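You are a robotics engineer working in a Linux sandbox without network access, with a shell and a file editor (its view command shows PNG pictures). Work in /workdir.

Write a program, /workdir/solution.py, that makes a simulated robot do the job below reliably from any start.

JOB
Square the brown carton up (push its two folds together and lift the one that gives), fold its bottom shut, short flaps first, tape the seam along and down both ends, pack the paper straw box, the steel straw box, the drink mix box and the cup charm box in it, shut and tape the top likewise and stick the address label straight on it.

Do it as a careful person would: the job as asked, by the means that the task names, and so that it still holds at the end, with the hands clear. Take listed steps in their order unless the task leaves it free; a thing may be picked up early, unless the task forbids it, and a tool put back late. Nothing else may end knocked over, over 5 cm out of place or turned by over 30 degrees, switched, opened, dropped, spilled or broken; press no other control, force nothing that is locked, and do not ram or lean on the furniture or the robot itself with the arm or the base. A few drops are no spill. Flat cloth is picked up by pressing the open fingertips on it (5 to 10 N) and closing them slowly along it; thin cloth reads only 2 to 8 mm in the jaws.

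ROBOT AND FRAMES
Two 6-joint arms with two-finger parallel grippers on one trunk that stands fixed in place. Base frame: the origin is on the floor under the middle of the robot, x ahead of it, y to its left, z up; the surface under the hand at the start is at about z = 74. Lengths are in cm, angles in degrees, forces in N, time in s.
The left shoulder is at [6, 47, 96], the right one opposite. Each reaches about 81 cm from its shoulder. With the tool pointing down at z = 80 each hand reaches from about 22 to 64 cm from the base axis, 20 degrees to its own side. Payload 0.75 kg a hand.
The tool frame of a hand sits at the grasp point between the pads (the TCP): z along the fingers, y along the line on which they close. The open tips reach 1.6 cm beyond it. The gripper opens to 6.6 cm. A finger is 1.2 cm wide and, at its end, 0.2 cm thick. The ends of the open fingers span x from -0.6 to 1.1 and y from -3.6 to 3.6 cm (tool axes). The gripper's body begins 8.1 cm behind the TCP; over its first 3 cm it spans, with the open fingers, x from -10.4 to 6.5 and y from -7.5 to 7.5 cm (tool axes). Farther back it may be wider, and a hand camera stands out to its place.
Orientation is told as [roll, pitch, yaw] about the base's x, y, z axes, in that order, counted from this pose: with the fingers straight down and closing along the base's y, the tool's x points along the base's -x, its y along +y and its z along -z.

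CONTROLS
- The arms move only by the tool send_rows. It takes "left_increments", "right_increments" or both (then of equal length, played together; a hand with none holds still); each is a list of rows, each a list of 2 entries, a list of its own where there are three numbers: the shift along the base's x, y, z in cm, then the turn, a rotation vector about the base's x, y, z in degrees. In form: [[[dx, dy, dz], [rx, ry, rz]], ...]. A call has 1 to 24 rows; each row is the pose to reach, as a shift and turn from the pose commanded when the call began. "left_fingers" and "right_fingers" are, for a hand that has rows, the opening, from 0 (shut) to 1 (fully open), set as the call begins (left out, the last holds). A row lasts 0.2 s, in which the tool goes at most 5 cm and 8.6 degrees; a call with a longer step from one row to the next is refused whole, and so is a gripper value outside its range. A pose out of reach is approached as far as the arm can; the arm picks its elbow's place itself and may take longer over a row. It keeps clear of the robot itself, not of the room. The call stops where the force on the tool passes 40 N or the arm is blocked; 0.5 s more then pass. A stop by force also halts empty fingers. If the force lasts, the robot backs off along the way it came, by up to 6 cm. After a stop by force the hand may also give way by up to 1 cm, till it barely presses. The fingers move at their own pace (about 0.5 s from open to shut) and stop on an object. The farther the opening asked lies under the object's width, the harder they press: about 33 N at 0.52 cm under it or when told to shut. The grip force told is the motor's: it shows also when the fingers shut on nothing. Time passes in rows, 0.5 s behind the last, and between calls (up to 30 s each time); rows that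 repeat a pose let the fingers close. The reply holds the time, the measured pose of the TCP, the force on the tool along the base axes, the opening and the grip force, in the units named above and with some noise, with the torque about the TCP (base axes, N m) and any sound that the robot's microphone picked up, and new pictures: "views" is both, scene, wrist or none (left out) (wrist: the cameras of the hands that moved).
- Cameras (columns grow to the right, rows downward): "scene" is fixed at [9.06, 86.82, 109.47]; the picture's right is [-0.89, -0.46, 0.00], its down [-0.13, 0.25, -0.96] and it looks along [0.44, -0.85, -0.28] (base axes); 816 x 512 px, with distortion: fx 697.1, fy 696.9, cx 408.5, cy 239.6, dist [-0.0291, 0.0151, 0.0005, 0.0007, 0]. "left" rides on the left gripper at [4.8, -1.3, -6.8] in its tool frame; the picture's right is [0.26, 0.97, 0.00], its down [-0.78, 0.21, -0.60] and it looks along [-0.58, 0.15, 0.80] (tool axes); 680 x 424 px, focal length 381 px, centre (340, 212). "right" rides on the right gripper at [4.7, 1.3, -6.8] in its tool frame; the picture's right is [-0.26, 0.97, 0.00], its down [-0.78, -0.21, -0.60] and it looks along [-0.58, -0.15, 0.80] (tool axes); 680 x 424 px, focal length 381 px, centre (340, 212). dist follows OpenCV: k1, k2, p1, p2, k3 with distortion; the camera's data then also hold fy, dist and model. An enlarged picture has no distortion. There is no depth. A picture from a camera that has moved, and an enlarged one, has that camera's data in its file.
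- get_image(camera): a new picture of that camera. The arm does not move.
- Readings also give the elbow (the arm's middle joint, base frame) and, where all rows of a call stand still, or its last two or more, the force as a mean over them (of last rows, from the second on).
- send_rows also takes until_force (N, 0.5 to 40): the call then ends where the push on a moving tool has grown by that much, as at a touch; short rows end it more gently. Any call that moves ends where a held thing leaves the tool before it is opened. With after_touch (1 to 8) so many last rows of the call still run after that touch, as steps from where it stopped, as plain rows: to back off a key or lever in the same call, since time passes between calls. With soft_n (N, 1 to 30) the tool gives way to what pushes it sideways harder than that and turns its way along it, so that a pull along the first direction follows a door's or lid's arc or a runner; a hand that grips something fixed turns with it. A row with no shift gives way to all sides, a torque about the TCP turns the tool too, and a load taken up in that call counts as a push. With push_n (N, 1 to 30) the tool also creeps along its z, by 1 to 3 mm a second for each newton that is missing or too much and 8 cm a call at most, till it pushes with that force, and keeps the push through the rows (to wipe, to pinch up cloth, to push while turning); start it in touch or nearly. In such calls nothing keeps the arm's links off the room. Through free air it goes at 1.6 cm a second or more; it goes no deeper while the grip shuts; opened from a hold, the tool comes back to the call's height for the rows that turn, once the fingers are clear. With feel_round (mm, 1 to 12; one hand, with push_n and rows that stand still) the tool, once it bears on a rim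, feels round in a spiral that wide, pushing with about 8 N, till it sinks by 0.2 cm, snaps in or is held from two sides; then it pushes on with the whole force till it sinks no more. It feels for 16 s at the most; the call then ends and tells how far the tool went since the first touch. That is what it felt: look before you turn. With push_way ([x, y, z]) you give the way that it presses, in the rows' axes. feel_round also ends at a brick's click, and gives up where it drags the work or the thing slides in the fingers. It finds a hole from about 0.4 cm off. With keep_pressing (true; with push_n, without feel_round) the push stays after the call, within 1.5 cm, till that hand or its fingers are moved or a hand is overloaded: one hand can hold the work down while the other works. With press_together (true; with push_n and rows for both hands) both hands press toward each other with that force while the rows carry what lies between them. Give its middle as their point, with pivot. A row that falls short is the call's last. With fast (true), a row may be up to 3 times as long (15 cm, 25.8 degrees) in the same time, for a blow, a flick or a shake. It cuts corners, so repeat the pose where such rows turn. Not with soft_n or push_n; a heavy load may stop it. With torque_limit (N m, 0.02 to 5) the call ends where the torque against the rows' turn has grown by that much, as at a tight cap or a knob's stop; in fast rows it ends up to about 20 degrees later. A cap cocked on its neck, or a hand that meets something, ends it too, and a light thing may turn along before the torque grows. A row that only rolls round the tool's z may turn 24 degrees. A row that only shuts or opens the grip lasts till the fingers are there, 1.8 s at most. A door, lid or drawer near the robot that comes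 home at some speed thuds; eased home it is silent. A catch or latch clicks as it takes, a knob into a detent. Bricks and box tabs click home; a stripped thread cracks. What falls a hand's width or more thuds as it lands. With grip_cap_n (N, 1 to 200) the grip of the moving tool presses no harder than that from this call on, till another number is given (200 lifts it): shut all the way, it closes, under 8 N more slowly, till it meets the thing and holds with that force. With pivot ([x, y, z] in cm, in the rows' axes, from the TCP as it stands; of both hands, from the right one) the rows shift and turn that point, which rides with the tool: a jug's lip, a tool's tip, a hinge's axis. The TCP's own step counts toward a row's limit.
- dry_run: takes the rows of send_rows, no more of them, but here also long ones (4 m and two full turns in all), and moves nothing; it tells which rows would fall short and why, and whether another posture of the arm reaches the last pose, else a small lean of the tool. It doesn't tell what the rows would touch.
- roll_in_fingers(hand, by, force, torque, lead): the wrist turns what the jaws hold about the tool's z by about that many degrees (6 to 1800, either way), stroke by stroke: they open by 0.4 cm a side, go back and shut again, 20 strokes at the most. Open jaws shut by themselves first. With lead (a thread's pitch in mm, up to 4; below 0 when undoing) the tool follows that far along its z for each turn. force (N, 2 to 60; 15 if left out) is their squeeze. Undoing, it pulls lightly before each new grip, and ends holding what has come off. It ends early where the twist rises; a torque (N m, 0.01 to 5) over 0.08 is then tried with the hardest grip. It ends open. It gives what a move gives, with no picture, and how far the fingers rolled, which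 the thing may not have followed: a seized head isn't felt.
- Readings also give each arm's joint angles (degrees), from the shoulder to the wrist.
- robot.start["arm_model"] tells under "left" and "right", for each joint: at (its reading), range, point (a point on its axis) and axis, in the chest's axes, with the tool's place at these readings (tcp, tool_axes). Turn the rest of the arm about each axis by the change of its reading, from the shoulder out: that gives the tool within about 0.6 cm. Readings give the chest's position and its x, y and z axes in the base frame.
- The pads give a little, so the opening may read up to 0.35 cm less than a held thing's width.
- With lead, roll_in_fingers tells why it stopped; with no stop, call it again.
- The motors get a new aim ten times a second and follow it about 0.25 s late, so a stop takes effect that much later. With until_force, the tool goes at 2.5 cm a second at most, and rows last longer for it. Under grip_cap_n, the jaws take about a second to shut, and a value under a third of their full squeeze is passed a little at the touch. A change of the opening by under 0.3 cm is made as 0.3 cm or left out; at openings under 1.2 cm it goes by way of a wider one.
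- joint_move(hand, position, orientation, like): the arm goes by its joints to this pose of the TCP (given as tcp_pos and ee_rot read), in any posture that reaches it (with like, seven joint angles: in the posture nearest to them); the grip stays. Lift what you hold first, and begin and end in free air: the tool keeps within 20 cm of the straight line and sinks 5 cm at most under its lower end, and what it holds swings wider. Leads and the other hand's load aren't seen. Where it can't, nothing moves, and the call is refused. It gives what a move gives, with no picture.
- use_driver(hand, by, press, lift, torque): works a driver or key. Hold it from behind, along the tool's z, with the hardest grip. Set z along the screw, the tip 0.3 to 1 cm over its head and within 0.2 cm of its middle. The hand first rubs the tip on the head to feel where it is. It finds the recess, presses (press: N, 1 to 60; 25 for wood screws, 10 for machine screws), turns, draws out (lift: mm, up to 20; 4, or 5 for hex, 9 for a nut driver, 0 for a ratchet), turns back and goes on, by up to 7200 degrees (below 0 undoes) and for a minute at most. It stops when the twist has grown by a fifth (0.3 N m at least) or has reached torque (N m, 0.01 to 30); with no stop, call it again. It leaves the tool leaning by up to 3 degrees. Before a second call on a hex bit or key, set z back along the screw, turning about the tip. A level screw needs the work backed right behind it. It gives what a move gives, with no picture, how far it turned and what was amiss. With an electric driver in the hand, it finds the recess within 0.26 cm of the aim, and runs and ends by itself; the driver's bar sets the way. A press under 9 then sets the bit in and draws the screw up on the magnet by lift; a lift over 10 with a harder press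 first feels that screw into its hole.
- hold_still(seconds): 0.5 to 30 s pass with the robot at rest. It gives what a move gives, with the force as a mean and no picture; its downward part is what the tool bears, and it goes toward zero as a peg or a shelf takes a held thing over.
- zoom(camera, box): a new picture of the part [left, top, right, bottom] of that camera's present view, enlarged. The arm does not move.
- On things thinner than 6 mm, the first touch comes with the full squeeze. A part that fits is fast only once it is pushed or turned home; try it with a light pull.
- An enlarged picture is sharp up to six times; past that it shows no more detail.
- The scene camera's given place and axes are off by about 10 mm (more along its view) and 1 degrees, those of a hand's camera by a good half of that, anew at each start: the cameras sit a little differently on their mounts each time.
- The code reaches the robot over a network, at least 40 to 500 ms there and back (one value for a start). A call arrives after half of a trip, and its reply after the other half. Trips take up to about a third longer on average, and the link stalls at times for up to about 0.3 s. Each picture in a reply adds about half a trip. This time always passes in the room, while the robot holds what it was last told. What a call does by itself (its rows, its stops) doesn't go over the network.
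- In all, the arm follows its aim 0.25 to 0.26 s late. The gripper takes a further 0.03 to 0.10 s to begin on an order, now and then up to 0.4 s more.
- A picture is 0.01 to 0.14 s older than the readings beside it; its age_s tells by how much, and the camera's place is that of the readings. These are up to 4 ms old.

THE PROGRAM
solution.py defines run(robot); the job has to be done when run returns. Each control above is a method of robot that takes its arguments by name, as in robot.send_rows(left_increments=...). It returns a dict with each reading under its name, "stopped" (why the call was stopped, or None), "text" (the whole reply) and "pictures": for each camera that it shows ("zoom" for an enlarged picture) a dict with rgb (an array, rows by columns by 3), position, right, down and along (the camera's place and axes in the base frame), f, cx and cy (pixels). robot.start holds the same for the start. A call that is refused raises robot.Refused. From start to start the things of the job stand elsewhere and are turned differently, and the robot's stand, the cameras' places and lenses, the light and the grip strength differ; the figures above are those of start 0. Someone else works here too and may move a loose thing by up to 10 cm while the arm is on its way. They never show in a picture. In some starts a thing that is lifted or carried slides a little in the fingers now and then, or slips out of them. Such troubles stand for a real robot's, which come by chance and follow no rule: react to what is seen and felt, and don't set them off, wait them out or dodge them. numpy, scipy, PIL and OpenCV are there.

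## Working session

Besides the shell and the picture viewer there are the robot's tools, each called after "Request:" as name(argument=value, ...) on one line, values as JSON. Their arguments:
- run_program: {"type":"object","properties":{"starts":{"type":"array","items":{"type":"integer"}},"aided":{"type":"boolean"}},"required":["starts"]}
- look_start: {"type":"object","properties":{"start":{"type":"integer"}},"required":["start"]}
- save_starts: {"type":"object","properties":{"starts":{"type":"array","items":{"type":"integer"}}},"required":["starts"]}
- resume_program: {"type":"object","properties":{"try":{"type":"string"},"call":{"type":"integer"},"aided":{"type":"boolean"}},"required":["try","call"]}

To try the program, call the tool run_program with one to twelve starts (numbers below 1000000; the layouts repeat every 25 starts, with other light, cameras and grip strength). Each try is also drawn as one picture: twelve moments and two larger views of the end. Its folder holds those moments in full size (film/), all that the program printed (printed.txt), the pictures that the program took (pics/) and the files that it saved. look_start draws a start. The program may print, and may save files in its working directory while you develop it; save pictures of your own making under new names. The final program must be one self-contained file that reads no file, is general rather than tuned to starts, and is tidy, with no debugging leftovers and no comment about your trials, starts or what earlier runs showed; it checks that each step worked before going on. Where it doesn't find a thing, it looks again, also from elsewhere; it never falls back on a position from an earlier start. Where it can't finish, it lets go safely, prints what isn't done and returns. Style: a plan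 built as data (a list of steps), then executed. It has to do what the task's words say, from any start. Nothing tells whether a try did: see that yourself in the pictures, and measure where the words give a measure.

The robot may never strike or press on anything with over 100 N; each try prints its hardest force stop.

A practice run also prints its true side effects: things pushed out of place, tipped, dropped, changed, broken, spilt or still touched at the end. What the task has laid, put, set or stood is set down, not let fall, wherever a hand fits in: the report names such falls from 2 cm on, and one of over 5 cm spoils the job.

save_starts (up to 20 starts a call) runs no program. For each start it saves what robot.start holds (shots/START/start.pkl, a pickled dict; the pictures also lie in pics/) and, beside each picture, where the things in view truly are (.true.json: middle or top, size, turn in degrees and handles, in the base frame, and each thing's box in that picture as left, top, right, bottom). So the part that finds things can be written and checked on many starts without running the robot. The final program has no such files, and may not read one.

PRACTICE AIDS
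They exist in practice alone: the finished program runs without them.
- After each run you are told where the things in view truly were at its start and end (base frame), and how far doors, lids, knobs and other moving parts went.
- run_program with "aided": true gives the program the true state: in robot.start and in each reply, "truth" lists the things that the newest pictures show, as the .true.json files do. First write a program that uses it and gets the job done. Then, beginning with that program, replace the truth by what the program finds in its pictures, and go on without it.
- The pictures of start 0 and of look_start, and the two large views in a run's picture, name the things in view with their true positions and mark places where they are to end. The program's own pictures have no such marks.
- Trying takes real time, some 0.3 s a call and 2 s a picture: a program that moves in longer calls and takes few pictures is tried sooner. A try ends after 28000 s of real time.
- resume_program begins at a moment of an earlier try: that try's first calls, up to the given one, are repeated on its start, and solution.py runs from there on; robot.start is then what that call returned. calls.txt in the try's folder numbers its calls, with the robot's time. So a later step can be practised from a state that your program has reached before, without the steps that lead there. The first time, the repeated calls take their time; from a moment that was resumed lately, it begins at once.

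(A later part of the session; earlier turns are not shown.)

```bash
cd /workdir; cat runs/083_start6/printed.txt | cut -c1-260; ls runs/083_start6; wc -l dev/p[0-9]*.py
```

```text
== tack_seam bottom
  gun sighted #256 hold=[-9.2 -1.4 -1. ] b=113.0 flex=1 roller true=[-0.  -2.5 14. ] est=[-0.  -2.6 13.9] steer=1.9 g=2.17 m=45 c=[-0.5 -0.2] f=[43, 40, 0, 0]
  gun (-1, 4.9799999999999995, 90, 40, 0, 1)  #266 hold=[-9.1 -1.5 -1. ] b=113.0 flex=1 roller true=[ 0.4 -0.5  8.4] est=[ 0.2 -0.2  8.4] steer=1.6 g=2.17 m=60 c=[-0.7 -0.1] f=[90, 90, 0, -1]
  gun (-1, 4.9799999999999995, 90, 40, 0, 0.5)  #268 hold=[-9.1 -1.5 -0.9] b=112.9 flex=1 roller true=[ 0.3 -0.5  7.8] est=[ 0.  -0.2  7.8] steer=1.6 g=2.17 m=60 c=[-0.7 -0.1] f=[90, 90, 0, -1]
  gun (-1, 4.9799999999999995, 90, 40, 7)  rip #270 hold=[-9.2 -1.5 -1. ] b=112.8 flex=1 roller true=[ 0.2 -1.9  6.3] est=[-0.1 -1.8  6.1] steer=1.5 g=2.17 m=61 c=[-0.8 -0.2] f=[90, 90, 3, 0]
  gun (-4, 4.9799999999999995, 90, 40, 7)  #272 hold=[-9.2 -1.5 -1. ] b=113.1 flex=1 roller true=[ 0.1 -4.9  6.2] est=[-0.1 -4.7  6.2] steer=2.2 g=2.17 m=57 c=[-0.8 -0.2] f=[90, 90, 3, 0]
  gun (-7, 4.9799999999999995, 90, 40, 7)  rip #274 hold=[-9.3 -1.5 -0.9] b=112.6 flex=0 roller true=[ 0.3 -6.9  6.2] est=[-0.1 -7.2  5.9] steer=2.1 g=2.17 m=52 c=[-0.8 -0.2] f=[90, 90, 3, 0]
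  gun (-10, 4.9799999999999995, 90, 40, 7)  rip #276 hold=[-9.3 -1.4 -0.9] b=112.3 flex=-0 roller true=[ 0.6 -9.8  6.3] est=[  0.1 -10.2   6. ] steer=1.4 g=2.17 m=47 c=[-0.8 -0.2] f=[90, 90, 3, 0]
  gun (-10, 4.9799999999999995, 90, 40, 0, 1)  #278 hold=[-9.3 -1.5 -0.9] b=112.2 flex=1 roller true=[ 0.6 -9.3  7.8] est=[ 0.1 -9.3  7.7] steer=1.3 g=2.17 m=45 c=[-0.8 -0.2] f=[90, 90, 3, 0]
  gun (-10.86, 4.9799999999999995, 135, 55, 0, 1.5)  #280 hold=[-9.3 -1.6 -0.9] b=112.3 flex=2 roller true=[  0.1 -12.    8.1] est=[ -0.3 -11.9   8.1] steer=1.6 g=2.17 m=33 c=[-0.8 -0.2] f=[90, 90, 3, 0]
  gun (-10.86, 3.3, 180, 62, 0, 1)  #282 hold=[-9.2 -1.6 -0.8] b=112.3 flex=2 roller true=[  0.4 -12.3   4.8] est=[ -0.  -12.1   4.8] steer=1.6 g=2.17 m=33 c=[-0.8 -0.2] f=[90, 90, 3, 0]
  gun (-10.86, 3.5, 180, 62, 6)  rip #284 hold=[-9.1 -1.7 -0.8] b=112.2 flex=7 roller true=[  0.  -12.2   4.1] est=[ -0.2 -10.7   6. ] steer=0.5 g=2.27 m=33 c=[-0.7 -0.1] f=[90, 90, 0, 0]
  gun (-10.86, 1.5, 180, 62, 6)  rip #286 hold=[-9.1 -1.7 -0.9] b=112.1 flex=7 roller true=[  0.3 -12.2   2.4] est=[  0.1 -10.6   4.4] steer=0.0 g=2.27 m=34 c=[-0.7 -0. ] f=[90, 90, 0, 0]
  gun (-10.86, -0.3, 180, 62, 6)  rip #288 hold=[-9.1 -1.8 -0.9] b=112.4 flex=7 roller true=[  0.3 -12.2   0.7] est=[  0.2 -10.7   2.6] steer=0.0 g=2.27 m=36 c=[-0.7 -0. ] f=[90, 90, 0, 0]
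   >> #289 heard: snap
  heard heard: snap
carton #292 sup=0.75 p=[ 37.9 -18.2  85.8] yaw=91 ez=-1.00 o=89 b=90,90,95,90 ERR=[ 0.4  0.1 -0.1][0. 0. 0.] o-1 bb5
== tape_seam bottom
  gun sighted #298 hold=[-9.3 -1.5 -1. ] b=112.4 flex=2 roller true=[ 0.2 -2.6 10.8] est=[-0.2 -3.7 10.5] steer=-0.4 g=2.27 m=53 c=[-0.4 -0.1] f=[90, 90, 0, 0]
  gun (10.86, 0.5, 0, 10, 0, 1)  snap #307 hold=[-9.1 -1.3 -1.3] b=112.8 flex=2 roller true=[ 0.6 14.4  0.7] est=[ 0.1 13.4  0.7] steer=1.4 g=2.17 m=51 c=[-0.4 -0.1] f=[90, 90, 2, 0]
  gun (10.86, 0.5, 0, 10, 0, 0.4)  #309 hold=[-9.1 -1.3 -1.3] b=112.8 flex=2 roller true=[ 0.5 13.7  0.7] est=[-0.  12.7  0.7] steer=1.4 g=2.17 m=52 c=[-0.4 -0.1] f=[90, 90, 2, 0]
  gun (10.86, 0.5, 0, 9, 6)  #311 hold=[-9.1 -1.2 -1.2] b=113.6 flex=-4 roller true=[-0.  12.   0.4] est=[-0.3  8.5  0.7] steer=1.9 g=2.24 m=44 c=[-0.4 -0.1] f=[90, 90, 2, 0]
  gun (10.86, 2.5, 0, 10, 6)  #313 hold=[-9.1 -1.2 -1.2] b=113.3 flex=-4 roller true=[ 0.2 11.9  2.2] est=[-0.1  8.5  2.4] steer=0.9 g=2.24 m=41 c=[-0.4 -0.1] f=[90, 90, 2, 0]
  gun (10.86, 4.3, 0, 12, 6)  #315 hold=[-9.1 -1.2 -1.2] b=113.2 flex=-5 roller true=[ 0.2 12.2  4. ] est=[-0.1  8.5  4.1] steer=1.7 g=2.24 m=41 c=[-0.4 -0.1] f=[90, 90, 2, 0]
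  gun (10.86, 4.9799999999999995, 45, 15, 5)  #317 hold=[-9.1 -1.3 -1.2] b=113.3 flex=-1 roller true=[ 0.5 11.6  5.5] est=[0.2 9.4 5.4] steer=1.7 g=2.17 m=45 c=[-0.4 -0.1] f=[90, 90, 2, 0]
  gun (10, 4.9799999999999995, 90, 18, 7)  #319 hold=[-9.1 -1.2 -1.2] b=113.0 flex=-1 roller true=[ 0.1 11.5  5.6] est=[-0.3  9.6  5.4] steer=1.4 g=2.17 m=55 c=[-0.4 -0.1] f=[90, 90, 2, 0]
  gun (7, 4.9799999999999995, 90, 22, 7)  #321 hold=[-9.2 -1.3 -1.1] b=112.7 flex=-1 roller true=[0.6 8.7 6.3] est=[0.1 6.8 6. ] steer=1.5 g=2.17 m=61 c=[-0.4 -0.1] f=[90, 90, 2, 0]
  gun (4, 4.9799999999999995, 90, 25, 7)  rip #323 hold=[-9.2 -1.4 -1. ] b=112.7 flex=0 roller true=[0.4 5.3 6.3] est=[0.  3.6 5.9] steer=1.4 g=2.17 m=63 c=[-0.4 -0.1] f=[90, 90, 2, 0]
  gun (0, 4.9799999999999995, 90, 30, 7)  #325 hold=[-9.3 -1.5 -1. ] b=112.6 flex=0 roller true=[0.3 1.1 6.2] est=[-0.  -0.6  5.8] steer=1.3 g=2.17 m=64 c=[-0.4 -0.1] f=[90, 90, 2, 0]
  gun (-4, 4.9799999999999995, 90, 35, 7)  #327 hold=[-9.3 -1.4 -1. ] b=112.8 flex=0 roller true=[ 0.3 -3.1  6.3] est=[ 0.  -4.7  5.7] steer=2.7 g=2.17 m=59 c=[-0.4 -0.1] f=[90, 90, 2, 0]
   >> #328 heard: snap, rip
  gun (-7, 4.9799999999999995, 90, 40, 7)  snap, rip #329 hold=[-9.4 -1.5 -0.9] b=112.8 flex=1 roller true=[ 0.3 -6.1  6.2] est=[ 0.  -7.6  5.6] steer=1.5 g=2.17 m=53 c=[-0.4 -0.1] f=[90, 90, 2, 0]
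  gun (-10, 4.9799999999999995, 90, 40, 7)  #331 hold=[-9.4 -1.5 -0.9] b=112.6 flex=0 roller true=[ 0.1 -8.8  6.4] est=[ -0.2 -10.6   5.6] steer=1.7 g=2.17 m=48 c=[-0.4 -0.1] f=[90, 90, 2, 0]
  gun (-10, 4.9799999999999995, 90, 40, 0, 1)  #333 hold=[-9.4 -1.6 -0.9] b=112.5 flex=1 roller true=[ 0.6 -7.9  8.3] est=[ 0.3 -9.2  7.7] steer=1.5 g=2.17 m=46 c=[-0.4 -0.1] f=[90, 90, 2, 0]
  gun (-10.86, 4.9799999999999995, 135, 55, 0, 1.5)  #335 hold=[-9.4 -1.6 -0.9] b=112.6 flex=1 roller true=[  0.4 -10.8   8.9] est=[  0.1 -11.9   8.1] steer=1.4 g=2.17 m=33 c=[-0.4 -0.1] f=[90, 90, 2, 0]
  gun (-10.86, 3.3, 180, 62, 0, 1)  #337 hold=[-9.4 -1.6 -0.9] b=112.3 flex=2 roller true=[  0.3 -11.2   5.7] est=[ -0.1 -12.2   4.8] steer=1.1 g=2.17 m=32 c=[-0.4 -0.1] f=[90, 90, 2, 0]
  gun (-10.86, 3.5, 180, 62, 6)  #339 hold=[-9.4 -1.7 -0.9] b=112.5 flex=2 roller true=[-0.4 -9.2  7.5] est=[ -0.7 -10.1   6.5] steer=2.1 g=2.17 m=31 c=[-0.4 -0.1] f=[90, 90, 2, 0]
  gun (-10.86, 1.5, 180, 62, 6)  #341 hold=[-9.4 -1.8 -0.9] b=112.3 flex=2 roller true=[ 0.3 -8.9  6.1] est=[ 0.  -9.7  5.2] steer=1.2 g=2.17 m=33 c=[-0.4 -0.1] f=[90, 90, 2, 0]
  gun (-10.86, -0.3, 180, 62, 6)  rip #343 hold=[-9.2 -1.7 -0.9] b=112.7 flex=-2 roller true=[ 0.3 -8.3  6.2] est=[ 0.1 -9.6  3.8] steer=1.9 g=2.2 m=35 c=[-0.4 -0.1] f=[90, 90, 2, 0]
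  heard heard: rip, snap
   >> #346 the right forearm leant on something, up to 16 N
   >> #346 stopped in row 2 (right hand): the arm was blocked; the commanded pose is now the measured one
Traceback (most recent call last):
  File "solution.py", line 1497, in run
    at=j.carton.upright(); rig.move(right=j.rolling(at,-END,TOP+12,180,40,0,14))
                           ~~~~~~~~^^^^^^^^^^^^^^^^^^^^^^^^^^^^^^^^^^^^^^^^^^^^^
  File "solution.py", line 345, in move
    raise Trouble(f"a move was stopped: {stopped}")
<run_path>.Trouble: a move was stopped: stopped in row 2 (right hand): the arm was blocked; the commanded pose is now the measured one
calls.txt
ck_tack_seam_bottom.pkl
ck_tape_seam_bottom.pkl
film
film.png
pics
printed.txt
solution.py
v0255_001_hold.jpg
v0255_002_hold.jpg
v0255_hold.pkl
v0292_003_carton.jpg
v0292_carton.pkl
v0297_004_hold.jpg
v0297_005_hold.jpg
v0297_hold.pkl
  152 dev/p0_math.py
  242 dev/p1_rig.py
  232 dev/p2_sight.py
  135 dev/p3_things.py
  108 dev/p4_eyes.py
  126 dev/p5_job.py
  213 dev/p6_fold.py
  167 dev/p7_tape.py
    1 dev/p9_tmp.py
 1376 total
```

```bash
cd /workdir; cat dev/p7_tape.py; cat dev/e33.py; cat dev/devlib.py
```

```text
# ---------------------------------------------------------------- taping

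END, TOP = LENGTH / 2 + BOARD, HEIGHT / 2 + BOARD / 2  # the carton's outer faces, from its middle
GUN_GRASP = Pose((-7.7, -1.75, -0.3), aim(-Z, -X))
# The roller's way: y and z on the carton, the face's normal, the gun's slant, the force and the room left.
LEFT_LEG = [(END, 0.5, 0, 10, 0, 1), (END, 0.5, 0, 10, 0, 0.4), (END, 0.5, 0, 9, 6), (END, 2.5, 0, 10, 6), (END, 4.3, 0, 12, 6),
            (END, TOP, 45, 15, 5), (10, TOP, 90, 18, 7), (7, TOP, 90, 22, 7)]
RIGHT_LEG = [(-7, TOP, 90, 40, 7), (-10, TOP, 90, 40, 7), (-10, TOP, 90, 40, 0, 1), (-END, TOP, 135, 55, 0, 1.5),
             (-END, 3.3, 180, 62, 0, 1), (-END, 3.5, 180, 62, 6), (-END, 1.5, 180, 62, 6), (-END, -0.3, 180, 62, 6)]


def gun_hold(numbers):
    """The tool's pose in the gun's frame: a place, and turns about the gun's x, y (the swing in the fingers) and z."""
    return Pose(numbers[:3], turn(numbers[3:] * vec(1, 0, 1)) @ turn(Y, -numbers[4]) @ GUN_GRASP.r)


def fit_hold(views, tool, carton):
    """How the gun hangs in the fingers, with each picture aligned on the carton, and how well they bear that out."""
    def gun(numbers):
        return hanging_gun_blocks(tool @ gun_hold(numbers[:6]).inv())

    def build(numbers):
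        blocks = gun(numbers) + carton.blocks()
        return [(Camera(view.camera.pose + shift, view.camera.focus, view.camera.centre), blocks)
                for view, shift in zip(views, numbers[6:].reshape(-1, 3))]

    def overlap(numbers):
        return sum(view.slide_score(gun(numbers), tool.p, np.zeros((1, 3)))[0] for view in views)

    rough = max((vec(along, -1.6, -0.9, 0, swing, 0) for along in (-9, -11, -13) for swing in range(78, 140, 3)), key=overlap)
    shifts = np.ones(3 * len(views))
    numbers, _, support = fit_edges(views, build, vec(*rough, *0 * shifts), vec(1.5, 0.3, 0.6, 2, 5, 2, *0.4 * shifts))
    dbg('hold', numbers=numbers.round(1), support=support, views=views, built=build(numbers), score=round(overlap(numbers), 2))  # DEV
    return gun_hold(numbers[:6]), overlap(numbers) / len(views)


def gun_on(roller, slant):
    """The hanging gun with its roller at a point, the handle slanting toward the robot's right."""
    axes = turn(X, slant) @ np.column_stack([-Z, Y, X])
    return Pose(roller - axes @ GUN_ROLLER, axes)


class Taping(Folding):
    """The steps with the tape gun."""

    def slide_carton(self, y):
        """Take the standing carton between the open hands and slide it to its place, square to the robot."""
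        def clamp(at, room, force=0, lift=0):
            return {hand: Push(at @ at_tip(vec(0, side * (END + room), 1.8 + lift), lean(-side * Y, 45)), -side * force * at.r[:, 1])
                    for hand, side in SIDE.items()}

        rig, goal = self.rig, self.work_place(y, self.carton.pose.p[2] - TABLE, np.eye(3))
        for _ in range(3):
            if np.all(goal.gap(self.carton.upright()) < vec(1.5, 4)):
                return
            self.approach(lambda: clamp(self.carton.upright(), 4, lift=12), dict(left=FULL_GAP, right=FULL_GAP))
            at = self.carton.upright()
            rig.move(**clamp(at, 2), rest=1)
            rig.settle(*HANDS)
            rig.move(**clamp(at, 0), step=1)
            rig.move(**clamp(at, 0, 9), rest=1)
            rig.move(**clamp(goal, 0, 9), step=1.2, spin=2.5, rest=2)
            rig.move(**clamp(goal, 0), rest=1)
            rig.move(**clamp(goal, 2.5), step=1.5)
            rig.move(**clamp(goal, 4, lift=12))
            self.set_carton(self.carton.moved(goal @ at.inv() @ self.carton.pose))
            self.find_carton()
        raise Trouble("the carton does not slide into place")

    def take_gun(self):
        """Raise the handle round the nose, so that the gun swings in the fingers till it hangs like a pen."""
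        rig = self.rig
        self.gun = self.hover("right", gun_blocks, self.gun, lambda gun: gun @ GUN_GRASP + 15 * Z, self.find_gun)
        self.gun_home = self.gun_home or self.gun
        grasp, nose, across = self.gun @ GUN_GRASP, self.gun @ GUN_NOSE, self.gun.r[:, 1]
        rig.move(right=grasp + 4.5 * Z, rest=1, gaps=dict(right=5))
        rig.settle("right")
        rig.move(right=grasp, step=2, rest=1)
        rig.grip(right=0)
        if not 1.6 < rig.right.gap < 2.8:
            raise Trouble("the gun's handle is not between the fingers")
        rig.move(right=[Pose(grasp.turned(turn(across, angle), nose).p, grasp.r) for angle in (15, 30, 45, 55)], step=1.5, rest=1)
        rig.right.load = (10 * Z, GUN_WEIGHT)
        high = rig.right.goal + 13 * Z - 10 * self.gun.r[:, 0]
        rig.move(right=[high, high.turned(turn(across, -40), high.p)], step=2, spin=4, rest=3)
        self.hold = gun_hold(vec(-9, -1.6, -0.9, 0, 110, 0))

    def rolling(self, at, y, z, normal, slant, force=0, room=0):
        """The tool's goal for the roller on the carton at (y, z), whose face there looks `normal` degrees from left to up."""
        away = vec(0, cosd(normal), sind(normal))
        gun = at @ gun_on(vec(0, y, z) + (ROLLER_RADIUS + room) * away, slant)
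        tool, push = gun @ self.hold, -force * at.r @ away
        twist = (np.cross(push, gun @ GUN_ROLLER - tool.p) + np.cross(GUN_WEIGHT * Z, gun @ GUN_ROLL - tool.p)) @ at.r[:, 0] / 100
        flex = np.sign(twist) * np.interp(abs(twist), [0.3, 0.8, 1.5], [0, 5.5, 6.3])
        return Push(tool.turned(turn(at.r[:, 0], -flex), tool.p), push, self.hold.inv() @ GUN_ROLLER)

    def sight_gun(self, clearance):
        """Hold the gun over the seam and see from the left how it hangs."""
        rig, at = self.rig, self.carton.upright()
        over = self.rolling(at, -3, TOP, 90, 35, room=clearance)
        rig.move(right=[rig.right.goal + max(0, over.p[2] + 2 - rig.right.goal.p[2]) * Z, over], step=3, spin=5, rest=2)
        views = []
        for heading, dip in [(-90, 28), (-112, 28), (-75, 35), (-100, 45)]:
            views.append(self.eyes.look("left", at @ vec(0, 0, TOP + clearance), heading, dip, 42, rolls=(-20, 0, 20, 160, 180, 200)))
            if len(views) > 1:
                hold, match = fit_hold(views, rig.right.pose, self.carton)
                if match > 0.3:
                    self.hold = hold
                    gsee(self, 'sighted')  # DEV
                    return
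        raise Trouble("the gun is not seen in the hand")

    def stroke(self, at, points):
        """Roll through points on the carton, taking out at each by how much the soft arm has strayed from the seam."""
        arm, strayed = self.rig.right, 0.0
        for point in points:
            goal = self.rolling(at, *point)
            self.rig.move(right=Push(goal - strayed * at.r[:, 0], goal.force, goal.point), step=0.7, spin=2.5, rest=1)
            strayed = np.clip(strayed + 0.8 * (at.inv() @ (arm.pose @ goal.point))[0], -2, 2)
            gsee(self, f"{point} {self.rig.heard[6:]}"); self.rig.heard = ''  # DEV

    def tear_off(self, at):
        """Draw the gun away from the right end until the tape parts at the blade."""
        self.rig.heard = ""
        self.rig.move(right=[self.rolling(at, -END, 0, 180, 58, room=2), self.rolling(at, -END, TOP + 3, 180, 45, room=9),
                             self.rolling(at, -END, TOP + 7, 180, 40, room=9)], step=1.2, spin=4, rest=1)
        print('  heard', self.rig.heard)  # DEV

    def tack_seam(self, end):
        """With the long flaps held down, tape the right half of the seam, which keeps them shut."""
        def holder(height):
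            return at @ at_tip(vec(0, 6.5, TOP + height), lean(-Y, 41))

        rig, at = self.rig, self.carton.upright()
        self.sight_gun(8)
        rig.move(right=self.rolling(at, -7, TOP, 90, 42, room=8), spin=5)
        rig.travel(left=[holder(8.5), holder(0)])
        rig.settle("left")
        rig.move(left=[holder(0.3), Push(holder(0.3), -13 * Z)], step=1.2, rest=1)
        rig.move(right=self.rolling(at, -1, TOP, 90, 40, room=2.5), step=2)
        self.stroke(at, [(-1, TOP, 90, 40, 0, 1), (-1, TOP, 90, 40, 0, 0.5), (-1, TOP, 90, 40, 7), (-4, TOP, 90, 40, 7), *RIGHT_LEG])
        self.tear_off(at)
        rig.move(left=[holder(0.3), holder(8.5)], step=1.5)
        flaps = [(wall, end) for wall in LONG]
        self.set_carton(self.carton.bent({(wall, end): 90 for wall in WALLS}))
        self.find_carton(flaps, ["left"])
        if min(self.carton.flaps[flap] for flap in flaps) < 78:
            raise Trouble("the tape does not hold the flaps")

    def tape_seam(self, end):
        """One strip up the left end, along the seam and down the right end, with the carton held beside the seam."""
        def holder(height):
            return at @ at_tip(vec(-5.5, 5, TOP + height), lean(turn(Z, -25) @ X, 47) @ turn(Z, 30))

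        rig, at = self.rig, self.carton.upright()
        self.sight_gun(4)
        rig.move(right=self.rolling(at, -7, TOP, 90, 42, room=6), spin=5)
        rig.travel(left=[holder(5), holder(0)], gaps=dict(left=0))
        rig.settle("left")
        rig.move(left=[holder(0.7), Push(holder(0.7), -23 * Z)], step=1, rest=1)
        rig.move(right=[self.rolling(at, END, TOP, 90, 20, room=3), self.rolling(at, END, TOP, 0, 13, room=2.5),
                        self.rolling(at, END, 0.5, 0, 10, room=2)], step=2, spin=4)
        self.stroke(at, [*LEFT_LEG, (4, TOP, 90, 25, 7), (0, TOP, 90, 30, 7), (-4, TOP, 90, 35, 7), *RIGHT_LEG])
        self.tear_off(at)
        rig.move(left=[holder(0.7), holder(6)], step=1.5)
def run(robot):
    j=begin(robot); DEV['quiet']=.55; rig=j.rig
    if not steps(j,('fold_long_flaps','bottom'),('slide_carton',-18),'take_gun',('tack_seam','bottom'),('tape_seam','bottom')): return
    at=j.carton.upright(); rig.move(right=j.rolling(at,-END,TOP+12,180,40,0,14))
    for k,(h,d,r) in enumerate([(-90,35,40),(-90,70,36)]):
        v=j.eyes.look('left',at@vec(0,0,TOP),h,d,r); cv2.imwrite(f'g{k}.png',v.rgb[:,:,::-1])
    cv2.imwrite('g2.png',j.eyes.shoot('right').rgb[:,:,::-1])

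import pickle, base64, sys, time, io, traceback
np.set_printoptions(precision=2, suppress=True, linewidth=200)
DEV={'truth':{},'n':0,'pics':0}
def T(o): return {t['name'].replace('brown carton ',''):t for t in o.get('truth',[])}
class Tap:
    def __init__(s,robot,n=0): s.r=robot; DEV['n']=n; s.start=robot.start; s.Refused=robot.Refused; DEV['truth'].update(T(robot.start)); DEV['scene']=DEV.get('scene') or {k:v for k,v in robot.start.get('pictures',{}).get('scene',{}).items() if k!='rgb'}; DEV['robot']=s
    def __getattr__(s,name):
        f=getattr(s.r,name)
        def call(**kw):
            DEV['n']+=1; o=f(**kw); DEV['last']=o
            if o.get('truth'): DEV['truth'].update(T(o)); DEV['seen']=o
            for l in o['text'].split('\n'):
                if name in('send_rows','hold_still','joint_move') and not l.startswith(('time','left_','right_','chest','stops so')) and 'joints allow' not in l and not l.startswith('heard: rip'): print(f"   >> #{DEV['n']}",l[:200])
            return o
        return call
def zoom_at(P,size):
    p=DEV['scene']; d=np.array(P,float)-p['position']; z=d@p['along']; u,v=p['cx']+p['f']*(d@p['right'])/z,p['cy']+p['f']*(d@p['down'])/z; H,W=512,816
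    r=min(size/2*p['f']/z,W/2-1); rh=r*H/W; u=np.clip(u,r,W-r); v=np.clip(v,rh,H-rh)
    return DEV['robot'].zoom(camera='scene',box=[int(u-r),int(v-rh),int(u+r),int(v+rh)])
def st(b,tag='',hands=HANDS):
    s=f"{tag} #{DEV['n']}"
    for h in hands:
        a=b.arms[h]; s+=f" | {h[0]} p={a.pose.p.round(1)} e={(a.pose.p-a.goal.p).round(1)} er={np.round(turn_vector(a.pose.r@a.goal.r.T),0)} g={a.gap} m={joint_margin(a.joints):.0f}"
    print(s)
def ck(job,name):
    r=job.rig.robot; job.rig.robot=None; f=io.BytesIO()
    class P(pickle.Pickler):
        def persistent_id(s,o):
            if isinstance(o,type) and globals().get(o.__name__) is o and o.__module__==__name__: return o.__name__
    P(f).dump((job,DEV['scene'])); pickle.dump((DEV['n'],None,f.getvalue()),open(f'ck_{name}.pkl','wb')); job.rig.robot=r
RESUME=AFTER=None
def begin(robot):
    if RESUME is None: return Job(Tap(robot))
    n,_,s=pickle.loads(base64.b64decode(RESUME))
    class U(pickle.Unpickler):
        def persistent_load(s,n): return globals()[n]
    job,DEV['scene']=U(io.BytesIO(s)).load(); job.rig.robot=Tap(robot,n); job.rig.note(robot.start); return job
def overlay(view,camera,blocks,text=''):
    im=cv2.resize(view.rgb,None,fx=1.5,fy=1.5); im[cv2.resize(view.clear,None,fx=1.5,fy=1.5)<.5]//=2
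    m=view.edge_matches(blocks,camera,3)
    if len(m[0]):
        for p,t,s in zip(camera.project(block_points(blocks,m[0],m[1])),m[4],m[5]):
            cv2.circle(im,(int(1.5*p[0]+.75),int(1.5*p[1]+.75)),2,(255,0,0) if t<.2 else (0,255,0) if s else (0,255,255),-1)
    cv2.putText(im,text,(6,28),0,.9,(255,255,0),2); return im
def gun_true(t,near,ty=None):
    c=np.array(t['centre']); h=np.array(t['handles'][0])
    def f(w):
        R=turn(w)@near.r; tl=np.degrees(np.arccos(np.clip(R[2,2],-1,1)))
        return np.r_[(c+R@vec(-9.35,-1.83,0.05)-h)/.05,(tl-t['tilt'])/.4,wrap(atand(R[1,0],R[0,0])-t['yaw'])*np.hypot(R[0,0],R[1,0])/.5*(abs(R[2,0])<.9),w/100,(0 if ty is None else (R[:,2]@ty)/.03)]
    return Pose(c,turn(optimize.least_squares(f,np.zeros(3)+.01).x)@near.r)
def carton_true(t,prior):
    fl=dict(prior.flaps); th=prior.opening
    for w in WALLS:
        for e in ENDS:
            if f'{w} {e} flap' in t: fl[w,e]=t[f'{w} {e} flap']['now']
    for w in ('left','right','back'):
        if f'{w} wall' in t: th=t[f'{w} wall']['now'] if w!='back' else 180-t[f'{w} wall']['now']
    def mk(x): return Carton(Pose(prior.pose.p+x[:3],turn(x[3:6])@prior.pose.r),th,fl)
    def f(x):
        c=mk(x); r=[x*1e-3]
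        if 'brown carton' in t: r.append(c.wall('front').p-t['brown carton']['centre'])
        for w in WALLS:
            if f'{w} wall' in t: r.append(c.wall(w).p-t[f'{w} wall']['centre'])
            for e in ENDS:
                d=t.get(f'{w} {e} flap')
                if d: F=c.flap(w,e); r+=[F.p-d['pivot'],F@vec(0,0,3.5)-d['centre']]
        return np.concatenate(r)
    s=optimize.least_squares(f,np.zeros(6)); c=mk(s.x); c.err=np.abs(s.fun).max(); return c
def cs(c):
    return f"p={c.pose.p.round(1)} yaw={c.pose.yaw:.0f} ez={c.pose.r[2,2]:.2f} o={c.opening:.0f} "+' '.join(e[0]+'='+','.join(str(round(c.flaps[w,e])) for w in WALLS) for e in ENDS if any(abs(c.flaps[w,e])>2 for w in WALLS))
def see(prior,tag='',size=55):
    t=T(zoom_at(prior.pose.p,size))
    if t: c=carton_true(t,prior); print('  true',tag,f"#{DEV['n']}",cs(c)); return c
NAMES={'label':'address label','tape gun':'red tape gun'}
def dbg(tag,views=(),built=(),pose=None,carton=None,support=0,**kw):
    s=f"{tag} #{DEV['n']} sup={support:.2f}"
    if pose is not None:
        s+=f" p={pose.p.round(1)} yaw={pose.yaw:.1f}"; t=DEV['truth'].get(NAMES.get(tag,tag))
        if t: s+=f"  err={(pose.p-t['centre']).round(1)} {wrap(pose.yaw-t['yaw'],90):.1f}"
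    if carton is not None:
        s+=' '+cs(carton)
        if DEV.get('seen') and DEV['seen'] is DEV['last']:
            c=carton_true(T(DEV['seen']),carton); s+=f" ERR={(carton.pose.p-c.pose.p).round(1)}{turn_vector(carton.pose.r@c.pose.r.T).round(0)} o{carton.opening-c.opening:.0f} "+' '.join(f'{k[0][0]}{k[1][0]}{carton.flaps[k]-v:.0f}' for k,v in c.flaps.items() if abs(carton.flaps[k]-v)>4)
    if 'doubt' in kw: n=kw.pop('numbers'); d=kw.pop('doubt'); s+=f"\n  L{n[:12].round(1)} R{n[12:24].round(1)}\n  doubt {d[[0,1,2,6,7,8,9,10]]} {d[[12,13,14,18,19,20,21,22]]}"
    if not (DEV.get('quiet') and support>DEV['quiet'] and tag!='carton'): print(s,*[f'{k}={v}' for k,v in kw.items()])
    if views and tag!='cal': pickle.dump(([(cv2.imencode('.png',v.rgb)[1],v.camera.pose.p,v.camera.pose.r,v.white) for v in views],DEV['truth'],T(DEV.get('seen',{}))),open(f"v{DEV['n']:04d}_{tag.split()[0]}.pkl",'wb'))
    for v,b in zip(views,built):
        DEV['pics']+=1; cv2.imwrite(f"v{DEV['n']:04d}_{DEV['pics']:03d}_{tag.split()[0]}.jpg",overlay(v,*b,f"#{DEV['n']} {tag} {support:.2f}")[:,:,::-1])
def ik(h,p): q,m=best_posture(h,p if isinstance(p,list) else [p]); return q.round(),round(m)
def steps(j,*names):
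    names=[n if isinstance(n,tuple) else (n,) for n in names]; keys=['_'.join(map(str,n)).replace(' ','') for n in names]
    for n in names[keys.index(AFTER)+1 if AFTER in keys else 0:]:
        print('==',*n)
        try: getattr(j,n[0])(*n[1:])
        except Trouble as e: print('TROUBLE',e); see(j.carton,'end'); return False
        ck(j,'_'.join(map(str,n)).replace(' ',''))
    return True
def trace(j,chunk=99,size=55,extra=None):
    old=getattr(Rig,'_play',Rig.play); Rig._play=old; state={'c':j.carton}
    if not chunk: Rig.play=old; return
    def play(s,paths,gaps=None,**k):
        n=max(map(len,paths.values())); fr=sys._getframe(2); name=fr.f_code.co_name
        if name in('travel','settle','flip_wrist'): return old(s,paths,gaps,**k)
        for a in range(0,n,chunk):
            r=old(s,{h:p[a:a+chunk] for h,p in paths.items()},gaps,**k)
            if extra: extra(f'L{fr.f_lineno}')
            else: state['c']=see(state['c'],f'{name[:5]}{fr.f_lineno}',size) or state['c']
            if r: return r
    Rig.play=play
def gsee(j,tag='',size=45):
    a=j.rig.right; g=a.pose@j.hold.inv(); t=T(zoom_at(g.p,size))
    if 'red tape gun' not in t: print(tag,'gun unseen'); return
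    e=gun_true(t['red tape gun'],g,a.pose.r[:,1]); h=e.inv()@a.pose; c=carton_true(t,j.carton) if any('wall' in k for k in t) else j.carton; u=c.upright().inv()
    print(f"  gun {tag} #{DEV['n']} hold={h.p.round(1)} b={atand(h.r[0,2],-h.r[2,2]):.1f} flex={-57*h.r[0,1]:.0f} roller true={(u@(e@GUN_ROLLER)).round(1)} est={(j.carton.upright().inv()@(g@GUN_ROLLER)).round(1)} steer={57*(u.r@e.r[:,2])[1]:.1f} g={a.gap} m={joint_margin(a.joints):.0f} c={(c.pose.p-j.carton.pose.p).round(1)[:2]} f={[round(c.flaps[w,e]) for e in ENDS for w in LONG]}")
    return h
```

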